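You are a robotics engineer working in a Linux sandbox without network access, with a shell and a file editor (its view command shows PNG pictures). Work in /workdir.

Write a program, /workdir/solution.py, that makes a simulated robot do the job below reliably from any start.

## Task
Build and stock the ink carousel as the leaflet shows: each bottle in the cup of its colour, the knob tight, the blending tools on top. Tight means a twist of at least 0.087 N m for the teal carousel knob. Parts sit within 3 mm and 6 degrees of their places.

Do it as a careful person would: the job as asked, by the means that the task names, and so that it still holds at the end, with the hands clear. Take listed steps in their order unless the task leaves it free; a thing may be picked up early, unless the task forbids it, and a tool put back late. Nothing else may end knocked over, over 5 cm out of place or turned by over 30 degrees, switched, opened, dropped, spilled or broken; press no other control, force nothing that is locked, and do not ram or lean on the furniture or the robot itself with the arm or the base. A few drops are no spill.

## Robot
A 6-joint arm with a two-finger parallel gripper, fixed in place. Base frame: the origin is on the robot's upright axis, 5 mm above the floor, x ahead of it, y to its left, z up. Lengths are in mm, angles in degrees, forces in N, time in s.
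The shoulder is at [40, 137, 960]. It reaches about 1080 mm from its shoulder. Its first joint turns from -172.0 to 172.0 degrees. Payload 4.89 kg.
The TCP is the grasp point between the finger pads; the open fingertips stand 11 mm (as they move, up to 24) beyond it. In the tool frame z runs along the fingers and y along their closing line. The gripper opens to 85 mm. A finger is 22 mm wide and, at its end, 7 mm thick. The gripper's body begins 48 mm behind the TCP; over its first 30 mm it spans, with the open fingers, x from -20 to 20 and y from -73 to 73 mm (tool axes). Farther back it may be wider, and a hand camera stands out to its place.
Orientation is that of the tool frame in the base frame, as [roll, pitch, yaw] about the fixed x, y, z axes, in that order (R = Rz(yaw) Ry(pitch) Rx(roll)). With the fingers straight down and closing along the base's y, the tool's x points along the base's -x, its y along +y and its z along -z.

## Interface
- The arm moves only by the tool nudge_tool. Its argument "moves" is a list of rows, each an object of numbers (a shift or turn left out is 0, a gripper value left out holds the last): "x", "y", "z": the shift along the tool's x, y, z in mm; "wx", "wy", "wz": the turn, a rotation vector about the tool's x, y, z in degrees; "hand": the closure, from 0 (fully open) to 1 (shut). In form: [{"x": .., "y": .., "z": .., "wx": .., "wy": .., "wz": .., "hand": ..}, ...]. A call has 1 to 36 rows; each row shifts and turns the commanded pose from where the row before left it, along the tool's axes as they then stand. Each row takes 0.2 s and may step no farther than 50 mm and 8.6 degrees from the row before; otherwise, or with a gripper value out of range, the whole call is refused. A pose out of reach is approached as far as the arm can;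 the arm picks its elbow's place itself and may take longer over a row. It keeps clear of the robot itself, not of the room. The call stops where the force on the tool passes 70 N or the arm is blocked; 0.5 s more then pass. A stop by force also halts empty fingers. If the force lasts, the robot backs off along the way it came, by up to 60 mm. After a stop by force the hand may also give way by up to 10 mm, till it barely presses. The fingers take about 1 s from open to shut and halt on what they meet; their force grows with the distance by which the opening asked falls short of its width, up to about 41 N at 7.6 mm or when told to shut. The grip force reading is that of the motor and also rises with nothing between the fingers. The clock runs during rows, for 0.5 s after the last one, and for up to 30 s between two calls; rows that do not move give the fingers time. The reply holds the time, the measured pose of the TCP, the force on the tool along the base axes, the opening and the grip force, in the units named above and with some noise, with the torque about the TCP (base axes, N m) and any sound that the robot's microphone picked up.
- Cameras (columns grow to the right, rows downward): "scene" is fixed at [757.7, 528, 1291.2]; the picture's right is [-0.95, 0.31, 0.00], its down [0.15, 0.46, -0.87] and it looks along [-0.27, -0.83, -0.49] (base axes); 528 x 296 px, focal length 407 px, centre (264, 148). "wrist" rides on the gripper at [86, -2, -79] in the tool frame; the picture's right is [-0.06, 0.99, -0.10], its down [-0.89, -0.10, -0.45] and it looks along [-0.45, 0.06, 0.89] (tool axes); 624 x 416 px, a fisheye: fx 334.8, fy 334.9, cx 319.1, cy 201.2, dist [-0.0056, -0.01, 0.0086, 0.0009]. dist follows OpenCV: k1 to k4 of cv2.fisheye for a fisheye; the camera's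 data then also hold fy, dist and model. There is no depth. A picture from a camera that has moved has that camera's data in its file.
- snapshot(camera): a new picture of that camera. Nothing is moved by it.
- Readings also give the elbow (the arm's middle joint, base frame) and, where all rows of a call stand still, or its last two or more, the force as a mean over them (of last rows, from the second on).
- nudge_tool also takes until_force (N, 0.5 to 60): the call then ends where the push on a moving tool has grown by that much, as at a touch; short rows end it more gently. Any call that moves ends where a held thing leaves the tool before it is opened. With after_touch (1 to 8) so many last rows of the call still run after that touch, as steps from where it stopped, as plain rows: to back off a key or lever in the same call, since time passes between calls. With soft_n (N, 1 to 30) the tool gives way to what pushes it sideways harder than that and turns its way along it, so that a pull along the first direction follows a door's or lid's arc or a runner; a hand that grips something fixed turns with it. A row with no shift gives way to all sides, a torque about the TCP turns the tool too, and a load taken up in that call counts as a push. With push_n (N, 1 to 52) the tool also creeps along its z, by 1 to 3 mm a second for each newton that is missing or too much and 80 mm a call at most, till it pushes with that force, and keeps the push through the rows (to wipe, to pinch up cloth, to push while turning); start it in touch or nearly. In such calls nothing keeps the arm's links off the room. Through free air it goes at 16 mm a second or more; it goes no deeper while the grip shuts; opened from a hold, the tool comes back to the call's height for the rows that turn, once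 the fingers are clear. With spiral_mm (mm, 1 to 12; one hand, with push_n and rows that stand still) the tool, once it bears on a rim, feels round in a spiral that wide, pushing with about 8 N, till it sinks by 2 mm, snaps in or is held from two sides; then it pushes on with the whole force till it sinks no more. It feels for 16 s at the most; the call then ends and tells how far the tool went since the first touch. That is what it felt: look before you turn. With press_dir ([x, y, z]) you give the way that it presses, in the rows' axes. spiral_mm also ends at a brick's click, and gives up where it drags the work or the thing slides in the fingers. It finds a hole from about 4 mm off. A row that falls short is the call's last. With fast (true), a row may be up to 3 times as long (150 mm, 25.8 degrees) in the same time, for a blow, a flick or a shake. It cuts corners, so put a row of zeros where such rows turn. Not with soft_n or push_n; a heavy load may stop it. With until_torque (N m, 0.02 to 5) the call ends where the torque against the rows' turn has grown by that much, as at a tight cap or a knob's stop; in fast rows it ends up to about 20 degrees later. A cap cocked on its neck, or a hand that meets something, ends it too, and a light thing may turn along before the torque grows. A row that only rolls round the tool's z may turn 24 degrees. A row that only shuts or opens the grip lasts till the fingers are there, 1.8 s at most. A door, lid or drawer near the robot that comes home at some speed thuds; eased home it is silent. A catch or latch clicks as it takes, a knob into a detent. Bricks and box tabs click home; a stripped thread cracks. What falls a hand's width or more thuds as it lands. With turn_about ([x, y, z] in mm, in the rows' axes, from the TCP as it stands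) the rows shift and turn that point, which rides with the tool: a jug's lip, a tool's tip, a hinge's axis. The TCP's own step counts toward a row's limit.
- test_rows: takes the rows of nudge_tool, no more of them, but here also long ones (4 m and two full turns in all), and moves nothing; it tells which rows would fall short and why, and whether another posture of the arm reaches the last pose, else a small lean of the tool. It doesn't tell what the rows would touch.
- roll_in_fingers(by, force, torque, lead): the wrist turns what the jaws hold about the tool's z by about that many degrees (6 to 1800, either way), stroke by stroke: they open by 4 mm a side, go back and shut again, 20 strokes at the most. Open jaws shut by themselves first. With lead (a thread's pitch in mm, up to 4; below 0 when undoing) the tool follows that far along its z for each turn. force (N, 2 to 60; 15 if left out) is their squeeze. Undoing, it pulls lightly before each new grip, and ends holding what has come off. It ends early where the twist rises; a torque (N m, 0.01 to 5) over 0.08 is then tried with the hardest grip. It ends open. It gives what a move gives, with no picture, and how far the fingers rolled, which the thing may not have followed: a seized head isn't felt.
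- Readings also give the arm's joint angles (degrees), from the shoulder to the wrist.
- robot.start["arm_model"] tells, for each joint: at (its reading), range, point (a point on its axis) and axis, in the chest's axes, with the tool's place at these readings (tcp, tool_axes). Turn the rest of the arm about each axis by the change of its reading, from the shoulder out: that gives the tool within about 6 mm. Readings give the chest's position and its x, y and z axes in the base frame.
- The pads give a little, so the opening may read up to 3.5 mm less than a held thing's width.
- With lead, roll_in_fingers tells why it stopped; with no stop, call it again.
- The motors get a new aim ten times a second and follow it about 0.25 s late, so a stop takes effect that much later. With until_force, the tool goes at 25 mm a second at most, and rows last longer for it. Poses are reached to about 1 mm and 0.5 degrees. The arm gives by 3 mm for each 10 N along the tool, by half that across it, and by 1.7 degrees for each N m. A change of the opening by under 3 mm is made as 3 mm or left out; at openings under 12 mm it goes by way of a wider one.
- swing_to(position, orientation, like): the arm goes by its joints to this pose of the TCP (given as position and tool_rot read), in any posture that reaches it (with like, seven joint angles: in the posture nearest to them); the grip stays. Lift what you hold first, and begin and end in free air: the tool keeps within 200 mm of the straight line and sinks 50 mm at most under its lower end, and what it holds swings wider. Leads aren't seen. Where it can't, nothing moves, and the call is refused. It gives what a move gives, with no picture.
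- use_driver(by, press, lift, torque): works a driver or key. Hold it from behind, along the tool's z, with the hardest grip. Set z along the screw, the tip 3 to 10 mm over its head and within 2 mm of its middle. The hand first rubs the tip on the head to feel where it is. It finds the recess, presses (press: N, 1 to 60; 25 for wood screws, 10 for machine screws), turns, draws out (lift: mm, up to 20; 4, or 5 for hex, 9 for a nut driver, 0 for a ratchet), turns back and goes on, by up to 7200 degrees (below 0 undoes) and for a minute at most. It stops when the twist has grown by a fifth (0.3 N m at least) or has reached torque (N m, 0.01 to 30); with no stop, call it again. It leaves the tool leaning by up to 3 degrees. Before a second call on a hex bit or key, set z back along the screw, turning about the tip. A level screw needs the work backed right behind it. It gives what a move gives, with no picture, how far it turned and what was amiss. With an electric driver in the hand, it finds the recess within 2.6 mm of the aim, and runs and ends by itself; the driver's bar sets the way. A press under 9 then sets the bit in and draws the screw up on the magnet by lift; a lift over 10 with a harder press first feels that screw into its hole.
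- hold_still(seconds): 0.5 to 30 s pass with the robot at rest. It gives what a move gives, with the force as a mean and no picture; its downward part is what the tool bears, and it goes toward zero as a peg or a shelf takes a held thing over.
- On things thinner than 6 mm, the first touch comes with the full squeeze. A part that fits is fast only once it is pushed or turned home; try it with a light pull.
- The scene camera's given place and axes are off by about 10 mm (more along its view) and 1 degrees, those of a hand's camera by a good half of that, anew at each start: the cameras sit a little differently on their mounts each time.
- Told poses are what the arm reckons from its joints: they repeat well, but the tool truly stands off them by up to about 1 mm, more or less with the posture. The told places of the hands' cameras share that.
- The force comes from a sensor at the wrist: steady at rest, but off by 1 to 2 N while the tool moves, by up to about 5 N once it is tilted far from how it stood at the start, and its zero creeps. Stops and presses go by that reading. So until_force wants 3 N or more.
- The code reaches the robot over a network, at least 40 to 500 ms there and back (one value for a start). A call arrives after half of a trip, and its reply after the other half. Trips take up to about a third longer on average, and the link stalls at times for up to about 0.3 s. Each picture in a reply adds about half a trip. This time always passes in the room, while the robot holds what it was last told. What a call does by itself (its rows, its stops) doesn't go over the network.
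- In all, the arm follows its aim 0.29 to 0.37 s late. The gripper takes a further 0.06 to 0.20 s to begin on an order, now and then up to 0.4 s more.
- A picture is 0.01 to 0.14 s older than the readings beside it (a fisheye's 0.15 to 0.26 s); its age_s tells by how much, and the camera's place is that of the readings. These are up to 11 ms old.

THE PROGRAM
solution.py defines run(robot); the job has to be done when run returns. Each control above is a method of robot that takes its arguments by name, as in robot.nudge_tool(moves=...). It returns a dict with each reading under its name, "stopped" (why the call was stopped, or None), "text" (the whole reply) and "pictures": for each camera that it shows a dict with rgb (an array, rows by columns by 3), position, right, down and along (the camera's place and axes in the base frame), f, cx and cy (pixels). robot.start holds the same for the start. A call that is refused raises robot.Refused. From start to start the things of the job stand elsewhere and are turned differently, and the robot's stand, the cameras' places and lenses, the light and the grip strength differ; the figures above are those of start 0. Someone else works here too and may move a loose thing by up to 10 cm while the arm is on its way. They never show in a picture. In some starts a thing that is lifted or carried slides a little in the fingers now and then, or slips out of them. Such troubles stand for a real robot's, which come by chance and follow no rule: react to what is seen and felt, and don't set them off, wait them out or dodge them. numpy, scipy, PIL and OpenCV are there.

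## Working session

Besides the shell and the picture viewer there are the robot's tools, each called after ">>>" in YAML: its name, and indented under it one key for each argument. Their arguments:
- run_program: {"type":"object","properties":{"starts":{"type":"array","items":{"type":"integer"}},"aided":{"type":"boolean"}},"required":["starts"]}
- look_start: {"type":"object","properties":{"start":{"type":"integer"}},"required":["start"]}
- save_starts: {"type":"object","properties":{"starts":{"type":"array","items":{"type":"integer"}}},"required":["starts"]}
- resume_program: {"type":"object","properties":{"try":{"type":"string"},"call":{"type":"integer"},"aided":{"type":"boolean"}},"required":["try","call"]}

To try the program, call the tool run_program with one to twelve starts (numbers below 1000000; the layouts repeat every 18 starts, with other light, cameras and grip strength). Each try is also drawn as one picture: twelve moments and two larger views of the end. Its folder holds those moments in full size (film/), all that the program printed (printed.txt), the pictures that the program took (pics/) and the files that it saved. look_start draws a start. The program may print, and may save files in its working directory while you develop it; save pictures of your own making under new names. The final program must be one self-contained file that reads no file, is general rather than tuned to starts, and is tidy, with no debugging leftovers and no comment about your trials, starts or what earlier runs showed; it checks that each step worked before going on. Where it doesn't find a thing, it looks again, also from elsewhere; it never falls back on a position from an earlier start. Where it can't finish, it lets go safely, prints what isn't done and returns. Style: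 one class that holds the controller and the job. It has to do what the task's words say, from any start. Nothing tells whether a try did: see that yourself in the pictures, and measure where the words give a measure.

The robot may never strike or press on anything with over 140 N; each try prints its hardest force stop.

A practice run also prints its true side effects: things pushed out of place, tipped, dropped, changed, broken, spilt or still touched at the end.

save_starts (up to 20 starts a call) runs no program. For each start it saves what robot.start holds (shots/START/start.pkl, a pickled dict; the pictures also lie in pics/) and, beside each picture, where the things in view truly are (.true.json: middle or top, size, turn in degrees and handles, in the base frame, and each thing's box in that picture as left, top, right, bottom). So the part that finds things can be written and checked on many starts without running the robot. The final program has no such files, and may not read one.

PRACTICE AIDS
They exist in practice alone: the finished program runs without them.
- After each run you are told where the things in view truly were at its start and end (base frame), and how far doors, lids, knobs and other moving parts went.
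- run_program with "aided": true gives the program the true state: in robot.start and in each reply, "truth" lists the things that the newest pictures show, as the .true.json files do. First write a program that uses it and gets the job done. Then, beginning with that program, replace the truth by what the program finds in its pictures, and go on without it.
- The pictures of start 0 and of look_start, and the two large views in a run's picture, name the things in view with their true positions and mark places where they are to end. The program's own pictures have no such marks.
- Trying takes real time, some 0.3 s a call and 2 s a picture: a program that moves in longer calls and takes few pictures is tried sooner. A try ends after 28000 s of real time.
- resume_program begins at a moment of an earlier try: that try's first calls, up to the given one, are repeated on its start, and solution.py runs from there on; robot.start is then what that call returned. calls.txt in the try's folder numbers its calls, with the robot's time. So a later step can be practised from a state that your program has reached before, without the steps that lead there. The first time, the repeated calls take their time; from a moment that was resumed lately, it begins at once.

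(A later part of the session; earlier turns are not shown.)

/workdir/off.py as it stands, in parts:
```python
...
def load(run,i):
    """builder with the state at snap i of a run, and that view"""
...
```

View /workdir/runs/030_start129/film.png

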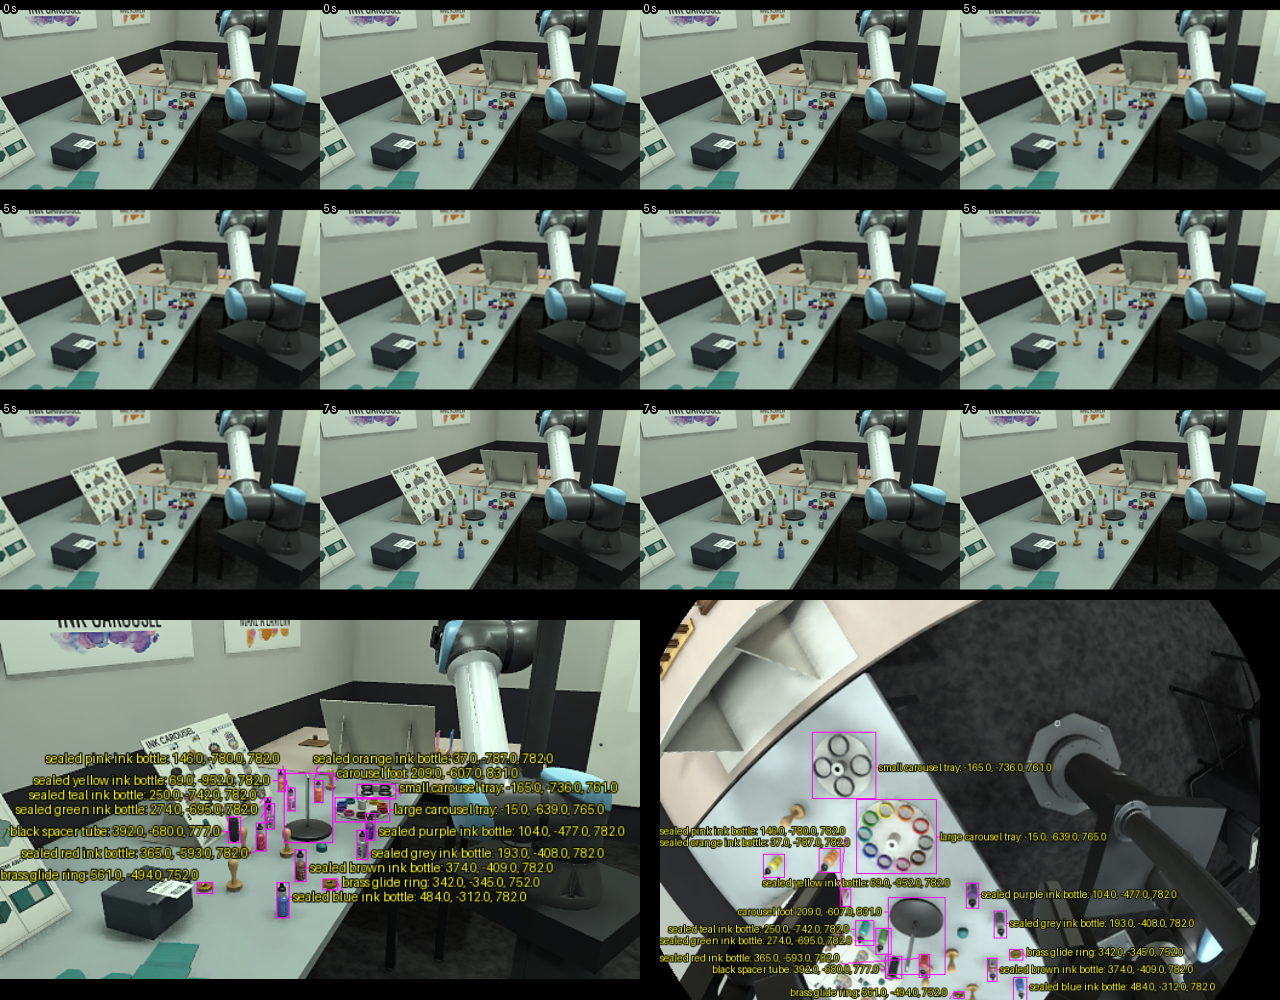

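```bash
cd /workdir && cat > t25.py <<'E'
import pickle,glob,sys,numpy as np
for k in sorted(int(f.split('/')[1]) for f in glob.glob('shots/*/start.pkl')):
    if len(sys.argv)>1 and k<int(sys.argv[1]): continue
    s=pickle.load(open('shots/%d/start.pkl'%k,'rb')); j=s['joint angles']
    if len(sys.argv)>2 and j[5]>0 and j[0]>-100 and j[3]>30 and abs(j[6])<150 and abs(j[0])<100: continue
    print(k,k%18,np.round(s['position']).astype(int).tolist(),round(s['tool_rot'][2]),np.round(j).astype(int).tolist())
E
python t25.py; python -c "
import pickle;s=pickle.load(open('shots/129/start.pkl','rb'));print(s['arm_model'])"
```

```text
0 0 [522, 203, 1006] 180 [8, 3, 0, 108, 110, 90, 8]
1 1 [633, -3, 1066] 180 [-14, 10, 0, 91, 100, 90, -14]
2 2 [579, -161, 992] -180 [-32, 8, 0, 103, 112, 90, -32]
3 3 [492, -266, 1059] -180 [-47, 1, 0, 102, 102, 90, -47]
4 4 [526, -364, 1023] 180 [-51, 14, 0, 92, 106, 90, -51]
5 5 [146, -494, 1044] -180 [-96, 0, 0, 104, 104, 90, -96]
6 6 [72, -431, 1054] 180 [-106, -10, 0, 112, 102, 90, -106]
7 7 [108, -458, 1090] 180 [-101, -6, 0, 104, 97, 90, -101]
8 8 [461, 215, 1021] -180 [11, -5, 0, 113, 108, 90, 11]
9 9 [380, -467, 1072] -180 [-69, 9, 0, 91, 100, 90, -69]
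10 10 [329, -490, 1059] -180 [-75, 8, 0, 94, 102, 90, -75]
11 11 [239, -580, 1052] -180 [-86, 15, 0, 87, 101, 90, -86]
12 12 [59, -431, 1020] -180 [-108, -9, 0, 116, 108, 90, -108]
13 13 [376, -509, 1040] -180 [-71, 14, 0, 89, 103, 90, -71]
14 14 [201, -563, 1007] 180 [-89, 13, 0, 96, 109, 90, -89]
15 15 [235, -459, 989] 180 [-85, 2, 0, 112, 113, 90, -85]
16 16 [547, 120, 1034] 180 [-2, 1, 0, 105, 106, 90, -2]
17 17 [-14, -488, 1087] -180 [-114, -2, 0, 100, 98, 90, -114]
18 0 [579, 167, 1071] -180 [4, 6, 0, 95, 100, 90, 4]
19 1 [532, -332, 1012] -180 [-49, 12, 0, 96, 108, 90, -49]
20 2 [338, -315, 993] 180 [-67, -9, 0, 121, 112, 90, -67]
21 3 [403, -178, 1045] 180 [-48, -17, 0, 118, 102, 90, -48]
22 4 [291, -416, 1045] -180 [-77, -3, 0, 108, 104, 90, -77]
26 8 [552, 93, 1067] -180 [-5, 0, 0, 101, 101, 90, -5]
29 11 [462, -207, 1082] -180 [-44, -8, 0, 106, 98, 90, -44]
30 12 [506, -188, 1072] 180 [-39, -3, 0, 103, 100, 90, -39]
34 16 [528, 188, 988] 180 [6, 4, 0, 110, 113, 90, 7]
36 0 [346, -376, 1087] 180 [-69, -5, 0, 103, 98, 90, -69]
37 1 [402, -483, 1045] -180 [-68, 13, 0, 90, 103, 90, -68]
38 2 [423, -335, 1060] -180 [-58, -1, 0, 103, 102, 90, -58]
39 3 [441, -402, 1020] -180 [-60, 9, 0, 99, 108, 90, -60]
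40 4 [543, 137, 1027] -180 [0, 1, 0, 106, 107, 90, 0]
54 0 [514, -197, 1046] -180 [-39, 0, 0, 105, 104, 90, -39]
55 1 [534, -184, 1019] -180 [-36, 2, 0, 106, 108, 90, -36]
111 3 [167, -432, 1049] 180 [-94, -8, 0, 111, 103, 90, -94]
129 3 [-221, -516, 1180] -180 [-132, 51, 0, 9, 240, -90, 48]
{'at': [-131.73, 51.13, 0.0, 8.93, 240.38, -90.08, 48.24], 'range': [[-170.0, 170.0], [-95.0, 112.0], [0.0, 0.0], [2.0, 164.0], [-66.0, 273.0], [-170.0, 170.0], [-175.0, 175.0]], 'point': [[60.0, 0.0, 0.0], [163.0, -91.8, 0.0], [163.0, -91.8, 0.0], [-155.0, -251.6, 266.7], [-381.1, -505.2, 462.3], [-286.3, -589.7, 462.3], [-220.2, -515.4, 361.7]], 'axis': [[0.0, 0.0, 1.0], [0.7463, -0.6656, 0.0], [0.0, 0.0, 0.0], [0.7463, -0.6656, 0.0], [-0.7463, 0.6656, 0.0], [-0.6655, -0.7463, 0.0054], [-0.0047, -0.0031, -1.0]], 'slides': [False, False, False, False, False, False, False], 'tcp': [-220.9, -515.8, 219.7], 'tool_axes': [[-1.0, -0.0006, 0.0047], [-0.0007, 1.0, -0.0031], [-0.0047, -0.0031, -1.0]]}
```

```bash
cd /workdir && md5sum solution.py && cat src/00_head.py src/10_motion.py
```

```text
8baafbe713333d0c8c769ecc4a2cc03e  solution.py
"""Builds and stocks the ink carousel.

Every part is a solid of revolution (the trays carry a circle of cups as well). The wrist camera
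finds the parts by their outlines; each one is looked at again before it is gripped, while it is
held and after it is set down. Lengths are in mm, angles in degrees, forces in N.
"""
from itertools import product
from types import SimpleNamespace as Record

import cv2
import numpy as np
from scipy.optimize import least_squares, linear_sum_assignment
from scipy.spatial import ConvexHull
from scipy.spatial.distance import cdist
from scipy.spatial.transform import Rotation

UP = np.array([0.0, 0.0, 1.0])
STILL = {'x': 0.0}

# The robot.
FIRST_AXIS = np.array([60.0, 0.0, 960.0])
UPPER_ARM, FOREARM, WRIST_OFFSET, WRIST_LINK, TOOL_LENGTH = 425.0, 392.0, 134.0, 100.0, 242.0
FULL_OPENING = 85.2
LAST_AZIMUTH = -82.0    # farther clockwise the raised arm comes close to its own mast
LINK_RADIUS = 60.0
HAND_BOXES = (((-20, -30, -80), (20, 30, -48)), ((-30, -38, -100), (30, 38, -80)), ((-38, -38, -150), (38, 38, -100)),
              ((-55, -25, -125), (-30, 25, -88)), ((64, -18, -120), (99, 18, -86)), ((38, -18, -142), (90, 18, -112)))
CAMERA_IN_TOOL = np.array([81.0, 0.0, -77.0])

# The search.
TABLE_HEIGHTS = np.arange(716.0, 765.0, 6.0)
WORKSPACE = ((-350, -1150), (1150, 600))     # corners of the area that is searched for parts
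RANGES, BEARINGS = 440, 1200                 # cells of the polar grid that a view is searched on

# Half sections at nominal size, from the bottom round to the top: radius, height, and the material
# of the face that begins there. Sharp corners and changes of material show as lines.
SECTIONS = {
    'foot': [(0, 0, 'dark'), (68, 0, 'dark'), (68, 11, 'dark'), (12, 16, 'dark'), (5, 16, 'steel'),
             (5, 160, 'steel'), (4, 160, 'steel'), (4, 172, 'steel'), (0, 172, '')],
    'large tray': [(5.4, 0, 'white'), (85, 0, 'white'), (85, 5, 'white'), (12.8, 5, 'white'),
                   (12.8, 36, 'white'), (5.4, 36, 'bore'), (5.4, 0, '')],
    'small tray': [(5.4, 0, 'white'), (66, 0, 'white'), (66, 5, 'white'), (12.8, 5, 'white'),
                   (12.8, 28, 'white'), (5.4, 28, 'bore'), (5.4, 0, '')],
    'ring': [(5.7, 0, 'brass'), (17, 0, 'brass'), (17, 9, 'brass'), (5.7, 9, 'bore'), (5.7, 0, '')],
    'spacer': [(5.4, 0, 'black'), (13, 0, 'black'), (13, 62, 'black'), (5.4, 62, 'bore'), (5.4, 0, '')],
    'knob': [(0, 0, 'teal'), (14.2, 0, 'teal'), (14.2, 13.5, 'teal'), (12.5, 16.5, 'teal'),
             (9, 19.2, 'teal'), (4.5, 20.7, 'teal'), (0, 21, '')],
    'bottle': [(0, 0, 'ink'), (11.5, 0, 'ink'), (12.5, 1.5, 'ink'), (12.5, 33, 'shoulder'),
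               (12.5, 36, 'shoulder'), (11.5, 40, 'shoulder'), (9.5, 42.8, 'shoulder'), (7, 44.3, 'neck'),
               (8.2, 49, 'neck'), (8.5, 56.5, 'black'), (8.3, 60, 'black'), (7, 61.3, 'black'),
               (4, 62.3, 'black'), (3.1, 70.5, 'black'), (2, 72, 'black'), (0, 72, '')],
    'tool': [(0, 0, 'foam'), (15.5, 0, 'foam'), (16, 4, 'wood'), (17.6, 4, 'wood'), (17.6, 13, 'wood'),
             (16.3, 15, 'wood'), (7.5, 15, 'wood'), (5.3, 23, 'wood'), (4.7, 30, 'wood'), (5.2, 38, 'wood'),
             (7.5, 48, 'wood'), (10, 57, 'wood'), (11.2, 63, 'wood'), (10.9, 68, 'wood'), (8.8, 73, 'wood'),
             (4.5, 75.8, 'wood'), (0, 76.5, '')],
}
# The cups of a tray: count, radius of their circle, inner and outer radius, height of floor and rim.
CUPS = {'large tray': (10, 66.4, 13.3, 16.5, 5, 16.2), 'small tray': (4, 42.3, 18.8, 22.2, 5, 13.2)}
KIT = {'foot': 1, 'large tray': 1, 'small tray': 1, 'spacer': 1, 'tool': 4, 'bottle': 10, 'ring': 2, 'knob': 1}
# The heights at which something that falls on the foot or a tray comes to rest.
LEDGES = {'foot': (13,), 'large tray': (5, 15), 'small tray': (5, 12)}
# How well edges must follow an outline: for a part that is expected there, and for one that is searched for.
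LEAST_SUPPORT = 0.3
SURE_SUPPORT = {kind: 0.36 if kind in ('bottle', 'tool') else 0.46 for kind in KIT}
# Colours are logarithms against the table's: lightness, red against green, yellow against blue.
OPPONENTS = np.array([[1 / 3, 1, 0.5], [1 / 3, -1, 0.5], [1 / 3, 0, -1]])
# For each kind: its chief material, that material's usual colour, and how far it may stray.
LOOKS = {'foot': ('dark', (-0.85, 0.03, 0.02), (0.65, 0.3, 0.3)),
         'large tray': ('white', (-0.05, 0.04, 0.06), (0.7, 0.3, 0.3)),
         'small tray': ('white', (0.0, 0.04, 0.06), (0.7, 0.3, 0.3)),
         'spacer': ('black', (-1.05, 0.01, 0.0), (0.65, 0.25, 0.25)),
         'tool': ('wood', (-0.25, 0.22, 0.53), (0.7, 0.25, 0.4)),
         'bottle': ('black', (-1.1, 0.03, 0.04), (0.7, 0.35, 0.35)),
         'ring': ('brass', (-0.35, 0.22, 0.95), (1.1, 0.35, 0.65)),
         'knob': ('teal', (-0.5, -0.58, -0.32), (0.8, 0.42, 0.35))}
INKS = {'pink': (-0.08, 0.45, 0.03), 'purple': (-0.31, 0.27, -0.3), 'blue': (-0.3, -0.18, -0.47),
        'teal': (-0.29, -0.51, -0.25), 'green': (-0.36, -0.32, 0.27), 'yellow': (-0.16, 0.11, 0.75),
        'orange': (-0.28, 0.42, 0.65), 'red': (-0.39, 0.65, 0.36), 'grey': (-0.16, 0.03, 0.04),
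        'brown': (-0.45, 0.23, 0.32)}     # in the leaflet's order
HUE = np.array([0.3, 1.0, 1.0])            # lightness counts for little in telling inks apart

# Where a standing part is gripped: height, how far below that the fingers may reach, width, squeeze.
GRIPS = {'ring': (5.2, 3.8, 34, 7), 'large tray': (25, 12, 25.6, 12), 'small tray': (21, 6.3, 25.6, 12),
         'spacer': (50, 10, 26, 7), 'bottle': (52, 6.5, 16.6, 6.5), 'tool': (64, 12, 22.2, 7), 'knob': (8, 6, 27.6, 7)}
# Where a part that has toppled may be gripped, the best place first: distance along its axis, and width.
TOPPLED_GRIPS = {'ring': [(7, 34)], 'spacer': [(40, 26), (22, 26)], 'bottle': [(28, 25), (52, 16.6), (10, 25)],
                 'tool': [(62, 22.2), (9, 35.2)], 'knob': [(9, 27.6)]}
TOPPLED_TILTS = {'ring': (90,), 'spacer': (90,), 'bottle': (90,), 'tool': (97,), 'knob': (90, 180)}
GRIP_PLAY, RELEASE_PLAY = 14.0, 8.0     # how much wider than the part the fingers stand
WORST_COST = 90.0
PITCHES = (0, 15, 27, 37, 46, -22, -36, -45)
HEADINGS = np.arange(-180.0, 180.0, 9.0)
PUSH_LENGTH = 70.0
THREAD_PITCH, THREAD_LENGTH = 1.25, 8.7
TIGHT = 0.2             # N m: well over what is asked, and under what turns the loaded foot on the table
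TIGHT_ENOUGH = 0.12     # N m: what will do where the foot turns along sooner


def unit(v):
    return v / np.maximum(np.linalg.norm(v, axis=-1, keepdims=True), 1e-9)


def turn(vector):
    """The rotation matrix of a rotation vector in degrees."""
    return Rotation.from_rotvec(vector, degrees=True).as_matrix()


def wrap(angle):
    return (angle + 180) % 360 - 180


def polar(radius, azimuth, height=0.0):
    return turn(UP * azimuth)[:, 0] * radius + UP * height


def azimuth_of(point):
    return np.degrees(np.arctan2(point[1], point[0]))


def around(point, reach=220.0):
    """The corners of a square round a point."""
    return point[:2] - reach, point[:2] + reach


def pointing(heading, pitch=0.0):
    """The tool with its fingers down, tipped toward the heading by the pitch; the camera trails behind."""
    return turn(UP * heading) @ np.diag([-1.0, 1.0, -1.0]) @ turn([0, -pitch, 0])


def placed(part, base, rot=None):
    """A copy of a part at another pose."""
    return Record(**{**vars(part), 'base': base, 'rot': part.rot if rot is None else rot})


def sample(image, points):
    """The image's values at points (last axis: column, row), interpolated."""
    flat = np.asarray(points, np.float32).reshape(-1, 2)
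    padded = np.resize(flat, (len(flat) // 256 + 1, 256, 2))
    values = cv2.remap(image, padded, None, cv2.INTER_LINEAR).reshape((-1,) + image.shape[2:])
    return values[:len(flat)].reshape(np.shape(points)[:-1] + image.shape[2:])


class CarouselBuilder:
    """The controller and the job."""

    def __init__(self, robot):
        self.robot = robot
        self.shapes = {kind: self.build_shape(kind) for kind in SECTIONS}
        self.mount = np.zeros(6)    # the wrist camera's shift and turn from its told place
        self.scale = 1.0            # the kit's size against nominal
        self.table = float(np.mean(TABLE_HEIGHTS))
        self.parts = []
        self.foot = None
        self.work_area = None       # half planes round the stretch of table that the parts stood on
        self.open_area = None       # the same, with the room between there and the robot
        self.carousel_view = None   # the latest look at the carousel from above
        self.failures = []          # tool poses at which a grip or a push came to nothing
        self.held = None            # the part in the hand
        self.in_hand = None         # its pose in the tool frame
        self.gripped = None         # its width and looks when the fingers shut on it
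        self.read(robot.start)

    # ---------------------------------------------------------------- the arm

    def read(self, reply):
        self.position = np.array(reply['position'], float)
        self.rot = Rotation.from_euler('xyz', reply['tool_rot'], degrees=True).as_matrix()
        self.opening = reply['grip_width']
        self.reply = reply
        if self.held is not None:
            self.held.base, self.held.rot = self.position + self.rot @ self.in_hand[0], self.rot @ self.in_hand[1]

    def nudge(self, rows, **options):
        """Runs rows; tells whether all of them were carried out."""
        for first in range(0, len(rows), 36):
            self.read(self.robot.nudge_tool(moves=rows[first:first + 36], **options))
            if self.reply['stopped'] or 'out of reach' in self.reply['text']:
                return False
        return True

    @staticmethod
    def posture(position, rot):
        """The arm's chain of joints for a tool pose, with its first and last joint angle and its spare reach."""
        wrist = position - rot[:, 2] * TOOL_LENGTH
        x, y = wrist[:2] - FIRST_AXIS[:2]
        swing = np.arctan2(y, x) - np.arcsin(min(WRIST_OFFSET / np.hypot(x, y), 1))
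        side = np.array([-np.sin(swing), np.cos(swing), 0])
        link = unit(np.cross(rot[:, 2], side))
        knuckle = wrist - link * WRIST_LINK
        forearm = knuckle - side * WRIST_OFFSET
        span = forearm - FIRST_AXIS
        length = min(np.linalg.norm(span), UPPER_ARM + FOREARM)
        ahead = (length ** 2 + UPPER_ARM ** 2 - FOREARM ** 2) / (2 * length)
        above = np.sqrt(max(UPPER_ARM ** 2 - ahead ** 2, 0))
        elbow = FIRST_AXIS + unit(span) * ahead + np.cross(unit(span), side) * above
        return Record(chain=np.array([wrist, knuckle, forearm, elbow]), swing=np.degrees(swing),
                      roll=np.degrees(np.arctan2(link @ rot[:, 1], -link @ rot[:, 0])),
                      spare=UPPER_ARM + FOREARM - np.linalg.norm(span))

    def attitude(self, position, rot):
        """A tool orientation as heading (the one that the last joint allows) and lean about the tool's x and y."""
        lean = Rotation.align_vectors([[0, 0, 1]], [-rot[2]])[0]
        level = rot @ lean.inv().as_matrix()
        swing = self.posture(position, rot).swing
        heading = np.degrees(np.arctan2(-level[1, 0], -level[0, 0]))
        return np.r_[swing + wrap(heading - swing), lean.as_rotvec(degrees=True)[:2]]

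    def rows_through(self, poses, step=45.0, angle=8.0):
        """The rows that lead from the present pose through the given ones."""
        rows, position, rot = [], self.position, self.rot
        for goal, goal_rot in poses:
            begin, end = np.r_[position, self.attitude(position, rot)], np.r_[goal, self.attitude(goal, goal_rot)]
            change = end - begin
            count = max(np.linalg.norm(change[:3]) / step, (abs(change[3]) + np.linalg.norm(change[4:])) / angle)
            for state in np.linspace(begin, end, int(count) + 2)[1:]:
                next_rot = pointing(state[3]) @ turn([state[4], state[5], 0])
                turning = Rotation.from_matrix(rot.T @ next_rot).as_rotvec(degrees=True)
                row = np.r_[(state[:3] - position) @ rot, turning]
                rows.append(dict(zip(('x', 'y', 'z', 'wx', 'wy', 'wz'), map(float, row))))
                position, rot = state[:3], next_rot
        return rows

    def reachable(self, poses):
        """Whether the arm can follow the way through these poses."""
        for coarseness in (1, 1.5, 2.2, 3.3, 5):
            rows = self.rows_through(poses, 60 * coarseness, 20 * coarseness)
            if len(rows) <= 36:
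                try:
                    return 'every row is in reach' in self.robot.test_rows(moves=rows)['text']
                except self.robot.Refused:
                    break
        return False

    def move(self, poses, step=45.0, **options):
        """Moves through poses and comes to rest; tells whether it got there."""
        return self.nudge(self.rows_through(poses, step) + [STILL, STILL], **options)

    def steady_force(self):
        """The force on the tool at rest, as a mean."""
        self.read(self.robot.hold_still(seconds=0.5))
        return np.array(self.reply['mean force'])

    def set_opening(self, width):
        self.nudge([{'hand': float(np.clip(1 - width / FULL_OPENING, 0, 1))}, STILL, STILL])

    def snap(self):
        return self.make_view(self.robot.snapshot(camera='wrist')['pictures']['wrist'],
                              self.position, self.rot, self.opening)
```

```bash
cd /workdir && cat src/50_job.py
```

```text
    # ---------------------------------------------------------------- handling

    def settle(self, goal, rot):
        """Trims the tool's pose until the readings agree with it."""
        for _ in range(3):
            if np.linalg.norm((goal - self.position) * [1, 1, 0.3]) < 0.4:
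                break
            self.move([(goal, rot)], step=10)

    def hold(self, part):
        """Notes a part's present pose as its pose in the hand."""
        self.held, self.in_hand = part, ((part.base - self.position) @ self.rot, self.rot.T @ part.rot)

    def withdraw(self):
        """Draws the empty hand straight up, clear of all parts."""
        self.move(self.way_to(self.position, self.rot)[:2], step=25)

    def let_go(self):
        self.held = None
        self.set_opening(self.opening + RELEASE_PLAY + 1)
        self.withdraw()

    def approach(self, position, rot):
        """Takes the empty hand to a pose, feeling its way down; tells whether nothing was in the way."""
        way = self.way_to(position, rot)
        return self.move(way[:-1]) and self.move(way[-1:], step=5, until_force=6)

    def take(self, part, rot, overview):
        """Grips a part and lifts it; tells whether it is in the hand."""
        width, yaw = self.grip_width(part, rot), azimuth_of(part.rot[:, 2])
        self.set_opening(width + GRIP_PLAY)
        grip = self.grip_position(part, rot)
        above = UP * (self.surface(part)[:, 2].max() + 8 - (self.hand_points(width)[0] @ rot[2]).min() - grip[2])
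        if not self.approach(grip + above, rot):
            return False
        view = self.snap()
        shift = self.refit([part], [view], self.on_table(part), (6, 4, 2, 1.3))
        merit, length = self.support(part, [view], self.others(part))
        if np.linalg.norm(shift) > 5 or length > 100 and merit < LEAST_SUPPORT:
            return False
        self.refit([part], [view, overview], self.on_table(part, 0.5), (2, 1.3, 1))
        if self.lying(part):
            rot = turn(UP * (azimuth_of(part.rot[:, 2]) - yaw)) @ rot
        grip = self.grip_position(part, rot)
        self.settle(grip + above, rot)
        self.move([(grip, rot)], step=4, until_force=5)
        if self.position[2] - grip[2] > 2.5:
            return False
        self.set_opening(width - GRIPS[part.kind][3])
        if abs(self.opening - width) > 3.5:
            self.set_opening(width + GRIP_PLAY)
            return False
        part.base = part.base - self.rot[:, 1] * ((self.middle(part) - self.position) @ self.rot[:, 1])
        self.hold(part)
        self.gripped = Record(width=self.opening, part=placed(part, part.base), view=self.snap())
        self.move([(self.position + UP * 25, rot)], step=8)
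        return self.holding()

    def holding(self):
        """Whether the fingers still have the part between them; one that has slipped out counts as lost."""
        if self.held is not None and self.opening < self.gripped.width - 4:
            self.held.lost, self.held = True, None
        return self.held is not None

    def check_hold(self, view):
        """Whether the part is still in the hand; follows it if it has slid in the fingers."""
        if self.holding():
            part, across, zero = self.held, self.rot[:, 1], np.zeros(3)
            slides = np.outer(np.arange(0, 18, 0.5), -UP)
            support = self.support(part, [view], (), slides)[0]
            mismatch = self.mismatch(part, view, slides, self.gripped.part, self.gripped.view)
            best = (support - 2.5 * mismatch).argmax()
            if best > 2 and support[best] > support[0] + 0.08 and mismatch[best] < 0.9 * mismatch[0]:
                freedom = np.array([np.r_[UP, zero], np.r_[across / 2, zero], np.r_[np.cross(across, UP) / 2, zero],
                                    np.r_[zero, 2 * across]])
                slid = self.fit([placed(part, part.base + slides[best])], [view], freedom, (), (3, 2, 1.3, 1),
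                                self.position + self.rot[:, 2] * 15)[0]
                part.base, part.rot = slid.base, slid.rot
                self.hold(part)
        return self.held is not None

    def push_clear(self, part):
        """Slides a part that can't be gripped to where it has more room; tells whether there was a way to."""
        plan = self.plan_push(part)
        if plan is not None:
            position, rot, stroke = plan
            self.failures.append((position, rot))
            self.set_opening(0)
            if self.approach(position + UP * 2, rot):
                self.move([(position, rot)], step=1, until_force=4)
                position[2] = max(position[2], self.position[2] + 0.5)
                self.move([(position, rot), (position + stroke, rot)], step=5, until_force=8)
                self.move([(self.position - unit(stroke) * 5 + UP * 3, rot)], step=5)
                part.base, part.lost = part.base + stroke, True
            self.withdraw()
        return plan is not None

    def hover(self, seat, rot, height):
        """The tool's pose that has the held part this high above its seat."""
        base, relative = self.in_hand
        if not seat.tilt:
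            rot = Rotation.align_vectors([UP], [rot @ relative[:, 2]])[0].as_matrix() @ rot
        return self.seat_place(seat, self.held.kind, rot @ relative) + UP * height - rot @ base, rot

    def bring(self, seat, rot):
        """Carries the held part to just above a seat and lines it up; tells whether that went well."""
        height = seat.entry * self.scale + 7
        arrived = self.move(self.way_to(*self.hover(seat, rot, height))[:-2], step=30)
        if not (self.check_hold(self.snap()) and arrived):
            return False
        arrived = self.move(self.way_to(*self.hover(seat, rot, height))[-2:], step=5, until_force=6)
        view = self.snap()
        if not (self.check_hold(view) and arrived):
            return False
        if seat.carrier.mounted:
            self.track_carousel([view, self.carousel_view], seat.carrier, 0.5)
            merit, length = self.support(self.top_tray(), [view], self.others(self.top_tray()))
            if length > 150 and merit < LEAST_SUPPORT:
                return False
        self.settle(*self.hover(seat, rot, height))
        return True

    def lower(self, seat, rot, enough):
        """Lowers the held part till it rests less than `enough` above its seat.

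        Where it sticks, it is raised a little and gives way to what pushes it sideways, or else feels round.
        """
        idle, aside, height, stuck_at, probes = self.steady_force(), np.zeros(3), np.inf, np.inf, []
        for _ in range(36):
            before, inside, aim = height, height < (seat.entry - 16) * self.scale, min(height, 0) - 3
            position, rot = self.hover(seat, rot, aim)
            free = self.move([(position + aside, rot)], step=4 if inside else 2.5, until_force=8 if inside else 4.5)
            height = self.position[2] - position[2] + aim
            if not self.holding() or free and height < -7:
                return False
            if height < enough and (not free or height > aim + 0.7):
                return True
            if before - height < 0.7:
                position[2] = self.position[2] + 2.5
                self.move([(position + aside, rot)], step=3)
                push = (self.steady_force() - idle) * [1, 1, 0]
                pushed = np.linalg.norm(push) > 1.3
                if pushed or height < stuck_at - 3:
                    centre = aside + pushed * unit(push) * (0.6 + 0.15 * min(np.linalg.norm(push), 6))
                    stuck_at, spacing = height, 0.9 if height < seat.entry * self.scale - 4 else 1.4
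                    probes = [centre] * int(pushed) + [centre + polar(spacing * ring, azimuth_of(push) + angle)
                                                       for ring in (1, 2) for angle in (0, 120, 240, 60, 180, 300)]
                if not probes or len(probes) % 6 == 0 and not self.check_hold(self.snap()):
                    return False
                aside = probes.pop(0)
                self.move([(position + aside, rot)], step=3)
        return False

    def deliver(self, seat, rot):
        """Sets the held part on a seat and lets go; tells whether it got there."""
        part = self.held
        if not self.bring(seat, rot):
            return False
        if part.kind == 'knob' and seat.carrier is self.foot:
            done = self.catch_thread(seat, rot) and self.screw_down(seat)
        else:
            done = self.lower(seat, rot, 2.5 if seat.carrier.mounted else 6.0)
        if done:
            self.let_go()
            part.rot = self.resting(part.kind, tilt=seat.tilt, yaw=azimuth_of(part.rot[:, 2 if seat.tilt else 0])).rot
            part.base = self.seat_place(seat, part.kind, part.rot)
        return done

    def put_down(self):
        """Frees the hand after a try that failed: what it holds goes back on the table, unless that is stuck."""
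        part = self.held
        if self.holding() and self.move(self.way_to(self.position, self.rot)[:2], step=5, until_force=7):
            for tilt in (0, *TOPPLED_TILTS.get(part.kind, ())[:1]):
                seat = self.free_seat(part, tilt)
                setting = self.holding() and self.plan_setting(part, self.position, self.rot, seat, self.others(part))
                if setting:
                    self.deliver(seat, setting.rot)
        if self.holding():
            drop = self.surface(part)[:, 2].min() - self.table + 3
            self.move([(self.position - UP * drop, self.rot)], step=3, until_force=5)
            self.let_go()
            part.lost = True
        self.withdraw()

    def transfer(self, part, seat):
        """One try at moving a part to a seat; tells whether it got there, or None if the hand has no way to."""
        overview = self.inspect(part)
        plan = self.plan(part, seat)
        if plan is None:
            return None
        taking, setting = plan
        grip = self.grip_position(part, taking)
        if not self.take(part, taking, overview):
            self.failures.append((grip, taking))
        elif self.deliver(seat, setting):
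            return True
        self.put_down()
        return False

    def set_aside(self, part, depth=0):
        """Moves a part to a free spot, upright if that can be done, or else moves what hems it in.

        Tells whether there was anything to try.
        """
        tilts = (0,) if self.upright(part) else (0, TOPPLED_TILTS[part.kind][0])
        mounted, part.mounted = part.mounted, False
        for tilt in tilts:
            spot = self.free_seat(part, tilt).carrier.base
            self.review(self.look_at(spot), spot)
            if self.transfer(part, self.free_seat(part, tilt)) is not None:
                return True
        part.mounted = mounted
        blocker = depth < 2 and self.blocker(part, [self.free_seat(part, tilt) for tilt in tilts])
        if blocker and self.set_aside(blocker, depth + 1):
            return True
        return self.rise(part) < 3 and self.push_clear(part)

    # ---------------------------------------------------------------- the knob

    def twist(self):
        return self.reply['torque'][2]

    def catch_thread(self, seat, rot):
        """Starts the held knob on the post's end; tells whether the thread then holds it against a light pull."""
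        pull = [{'z': -1.0}] * 5 + [STILL, STILL]
        for spiral in (0, 3, 4, 5):
            if not self.lower(seat, rot, np.inf):
                break
            if spiral:
                self.nudge([STILL] * 3, push_n=8, spiral_mm=spiral)
            self.nudge([{'wz': 8.0}] * 5, push_n=3, until_torque=0.1)
            # Easing off the push may stop the first pull by itself.
            if not (self.nudge(pull, until_force=4) or self.nudge(pull, until_force=3.5)):
                return self.holding()
            self.move([self.hover(seat, rot, seat.entry * self.scale + 7)], step=5)
            if not self.check_hold(self.snap()):
                break
        return False

    def screw_down(self, seat):
        """Screws the held knob down from where it meets the thread; tells whether it has come tight on the small tray.

        A knob that binds higher up, or never comes tight, is unscrewed again.
        """
        knob, width, turned, centre = self.held, self.opening, 0.0, self.position[:2]
        whole = 360 * THREAD_LENGTH * self.scale / THREAD_PITCH
        while self.holding() and turned < 1.7 * whole:
            roll, idle = self.reply['joint angles'][-1], self.twist()
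            row = {'wz': 8.0, 'z': 8 * THREAD_PITCH / 360}
            options = {'push_n': 3} if turned < 300 else {}
            free = self.nudge([row] * int(np.clip((165 - roll) / 8, 1, 36)), until_torque=0.06, **options)
            tight = not free and self.tighten(idle)
            turned += self.reply['joint angles'][-1] - roll
            if tight and turned > 0.6 * whole:
                print('The knob is tight at %.2f N m.' % tight)
                return True
            if tight:
                break
            self.held = None
            self.set_opening(width + 10)
            knob.base = np.r_[centre, self.seat_place(seat)[2] + max(whole - turned, 0) * THREAD_PITCH / 360]
            knob.rot, rot = np.eye(3), pointing(self.posture(knob.base, pointing(0)).swing + 130)
            self.move([(self.grip_position(knob, rot), rot)])
            self.settle(self.grip_position(knob, rot), rot)
            self.set_opening(width - 6)
            self.hold(knob)
        for _ in range(3):
            if not self.holding() or 'come off' in self.reply['text']:
                break
            self.read(self.robot.roll_in_fingers(by=-1200, force=40, lead=-THREAD_PITCH))
        return False

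    def tighten(self, idle):
        """Turns on in small steps with the hardest grip; gives the twist if the knob has come tight, else None."""
        twists = [self.twist() - idle]
        while twists[-1] < TIGHT and len(twists) < 80 and self.reply['joint angles'][-1] < 170:
            if len(twists) > 8 and max(twists[-8:]) < 0.04:
                return None
            self.nudge([{'wz': 0.6, 'hand': 1.0}])
            twists.append(self.twist() - idle)
        if twists[-1] >= TIGHT:
            return twists[-1]
        lasting = np.median(twists[-60:])
        return lasting if len(twists) >= 60 and lasting > TIGHT_ENOUGH else None

    # ---------------------------------------------------------------- the job

    def seated(self, part):
        """Whether the part shows on its seat, from above or else from one side."""
        for aside in (0, -90, 90):
            if not self.inspect_carousel(aside):
                break
            shift = self.refit([part], [self.carousel_view], self.on_table(part))
            there = np.linalg.norm(shift) < 3.5 and self.in_place(part, self.carousel_view)
            self.reseat()
            if there:
                return True
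        return False

    def install(self, part):
        """Puts a part on its seat on the carousel and sees that it is there."""
        seat = part.seat
        if part.kind == 'large tray':
            self.make_room()
        for _ in range(12):
            done = self.transfer(part, seat)
            if done is None and not self.set_aside(part):
                break
            over_seat = np.linalg.norm((part.base - self.seat_place(seat))[:2]) < 6
            if done or part.lost and over_seat and part.kind != 'knob':
                part.base, part.rot = self.seat_place(seat), turn(UP * azimuth_of(part.rot[:, 0]))
                part.mounted, part.lost = True, False
                if self.seated(part):
                    return
                part.mounted, part.lost = False, True
            self.inspect_carousel()
        raise RuntimeError('the %s could not be put in its place' % part.name)

    def make_room(self):
        """Moves loose parts away from where the large tray will hang over them or bar the hand."""
        for part in self.others(self.foot):
            margin = 15 if part.kind in ('ring', 'knob') else 6
            needed = (self.shapes['large tray'].radius + self.shapes[part.kind].radius) * self.scale + margin
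            for _ in range(4):
                if part.mounted or part.kind == 'large tray' or np.linalg.norm(part.base - self.foot.base) > needed:
                    break
                self.set_aside(part)

    def on_post(self, height, **limits):
        return self.make_seat(self.foot, UP * height, self.shapes['foot'].height - height, **limits)

    def in_cup(self, tray, index):
        count, circle, _, _, floor, rim = CUPS[tray.kind]
        return self.make_seat(tray, polar(circle, 360 * index / count, floor), rim - floor)

    def check_stock(self):
        """Looks the carousel over from three sides; a bottle or tool that has left its cup counts as lost."""
        views = self.look_round(self.middle(self.foot))
        for tray in self.carousel():
            if tray.kind in CUPS:
                self.track_carousel(views, tray)
        for part in self.carousel():
            if part is not self.foot and part.seat.carrier is self.top_tray():
                verdicts = [self.in_place(part, view) for view in views]
                if False in verdicts and True not in verdicts:
                    part.mounted, part.lost = False, True

    def build_tier(self, steps):
        """Puts the parts on their seats in order, till a last look finds them all there."""
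        for part, seat in steps:
            part.seat = seat
            self.install(part)
        for _ in range(3):
            self.check_stock()
            missing = [part for part, _ in steps if not part.mounted]
            if not missing:
                return
            for part in missing:
                self.install(part)
        raise RuntimeError('parts do not stay in their cups')

    def build(self):
        """The leaflet's steps, in their order."""
        self.take_stock()
        (large,), (small,), (spacer,), (knob,) = map(self.of_kind, ('large tray', 'small tray', 'spacer', 'knob'))
        rings = sorted(self.of_kind('ring'), key=lambda ring: self.apart(ring, self.foot))
        bottles = {bottle.ink: bottle for bottle in self.of_kind('bottle')}
        self.inspect_carousel()
        self.build_tier([(rings[0], self.on_post(16)), (large, self.on_post(24.7)),
                         *[(bottles[ink], self.in_cup(large, large.cups.index(ink))) for ink in INKS],
                         (spacer, self.on_post(61)), (rings[1], self.on_post(123))])
        self.build_tier([(small, self.on_post(132)), (knob, self.on_post(160, most_pitch=5)),
                         *[(tool, self.in_cup(small, index)) for index, tool in enumerate(self.of_kind('tool'))]])

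    def stand_back(self):
        """Sets down what the hand still holds and takes it well clear of everything."""
        if self.carousel():
            self.put_down()
            azimuth = max(azimuth_of(self.position), LAST_AZIMUTH + 20)
            height = self.clear_height() + 120
            way = [(np.r_[self.position[:2], max(self.position[2], height - 60)], self.rot),
                   (polar(520, azimuth, height), pointing(azimuth))]
            if self.reachable(way):
                self.move(way)

    def run(self):
        for action in (self.build, self.stand_back):
            try:
                action()
            except Exception as trouble:
                print('Stopped:', trouble)
        missing = [part.name for part in self.parts if not part.mounted]
        if not self.carousel():
            print('Not done: nothing has been built.')
        elif missing:
            print('Not done, still to be put in place:', ', '.join(missing))
        else:
            print('The carousel is built and stocked.')


def run(robot):
    CarouselBuilder(robot).run()
```

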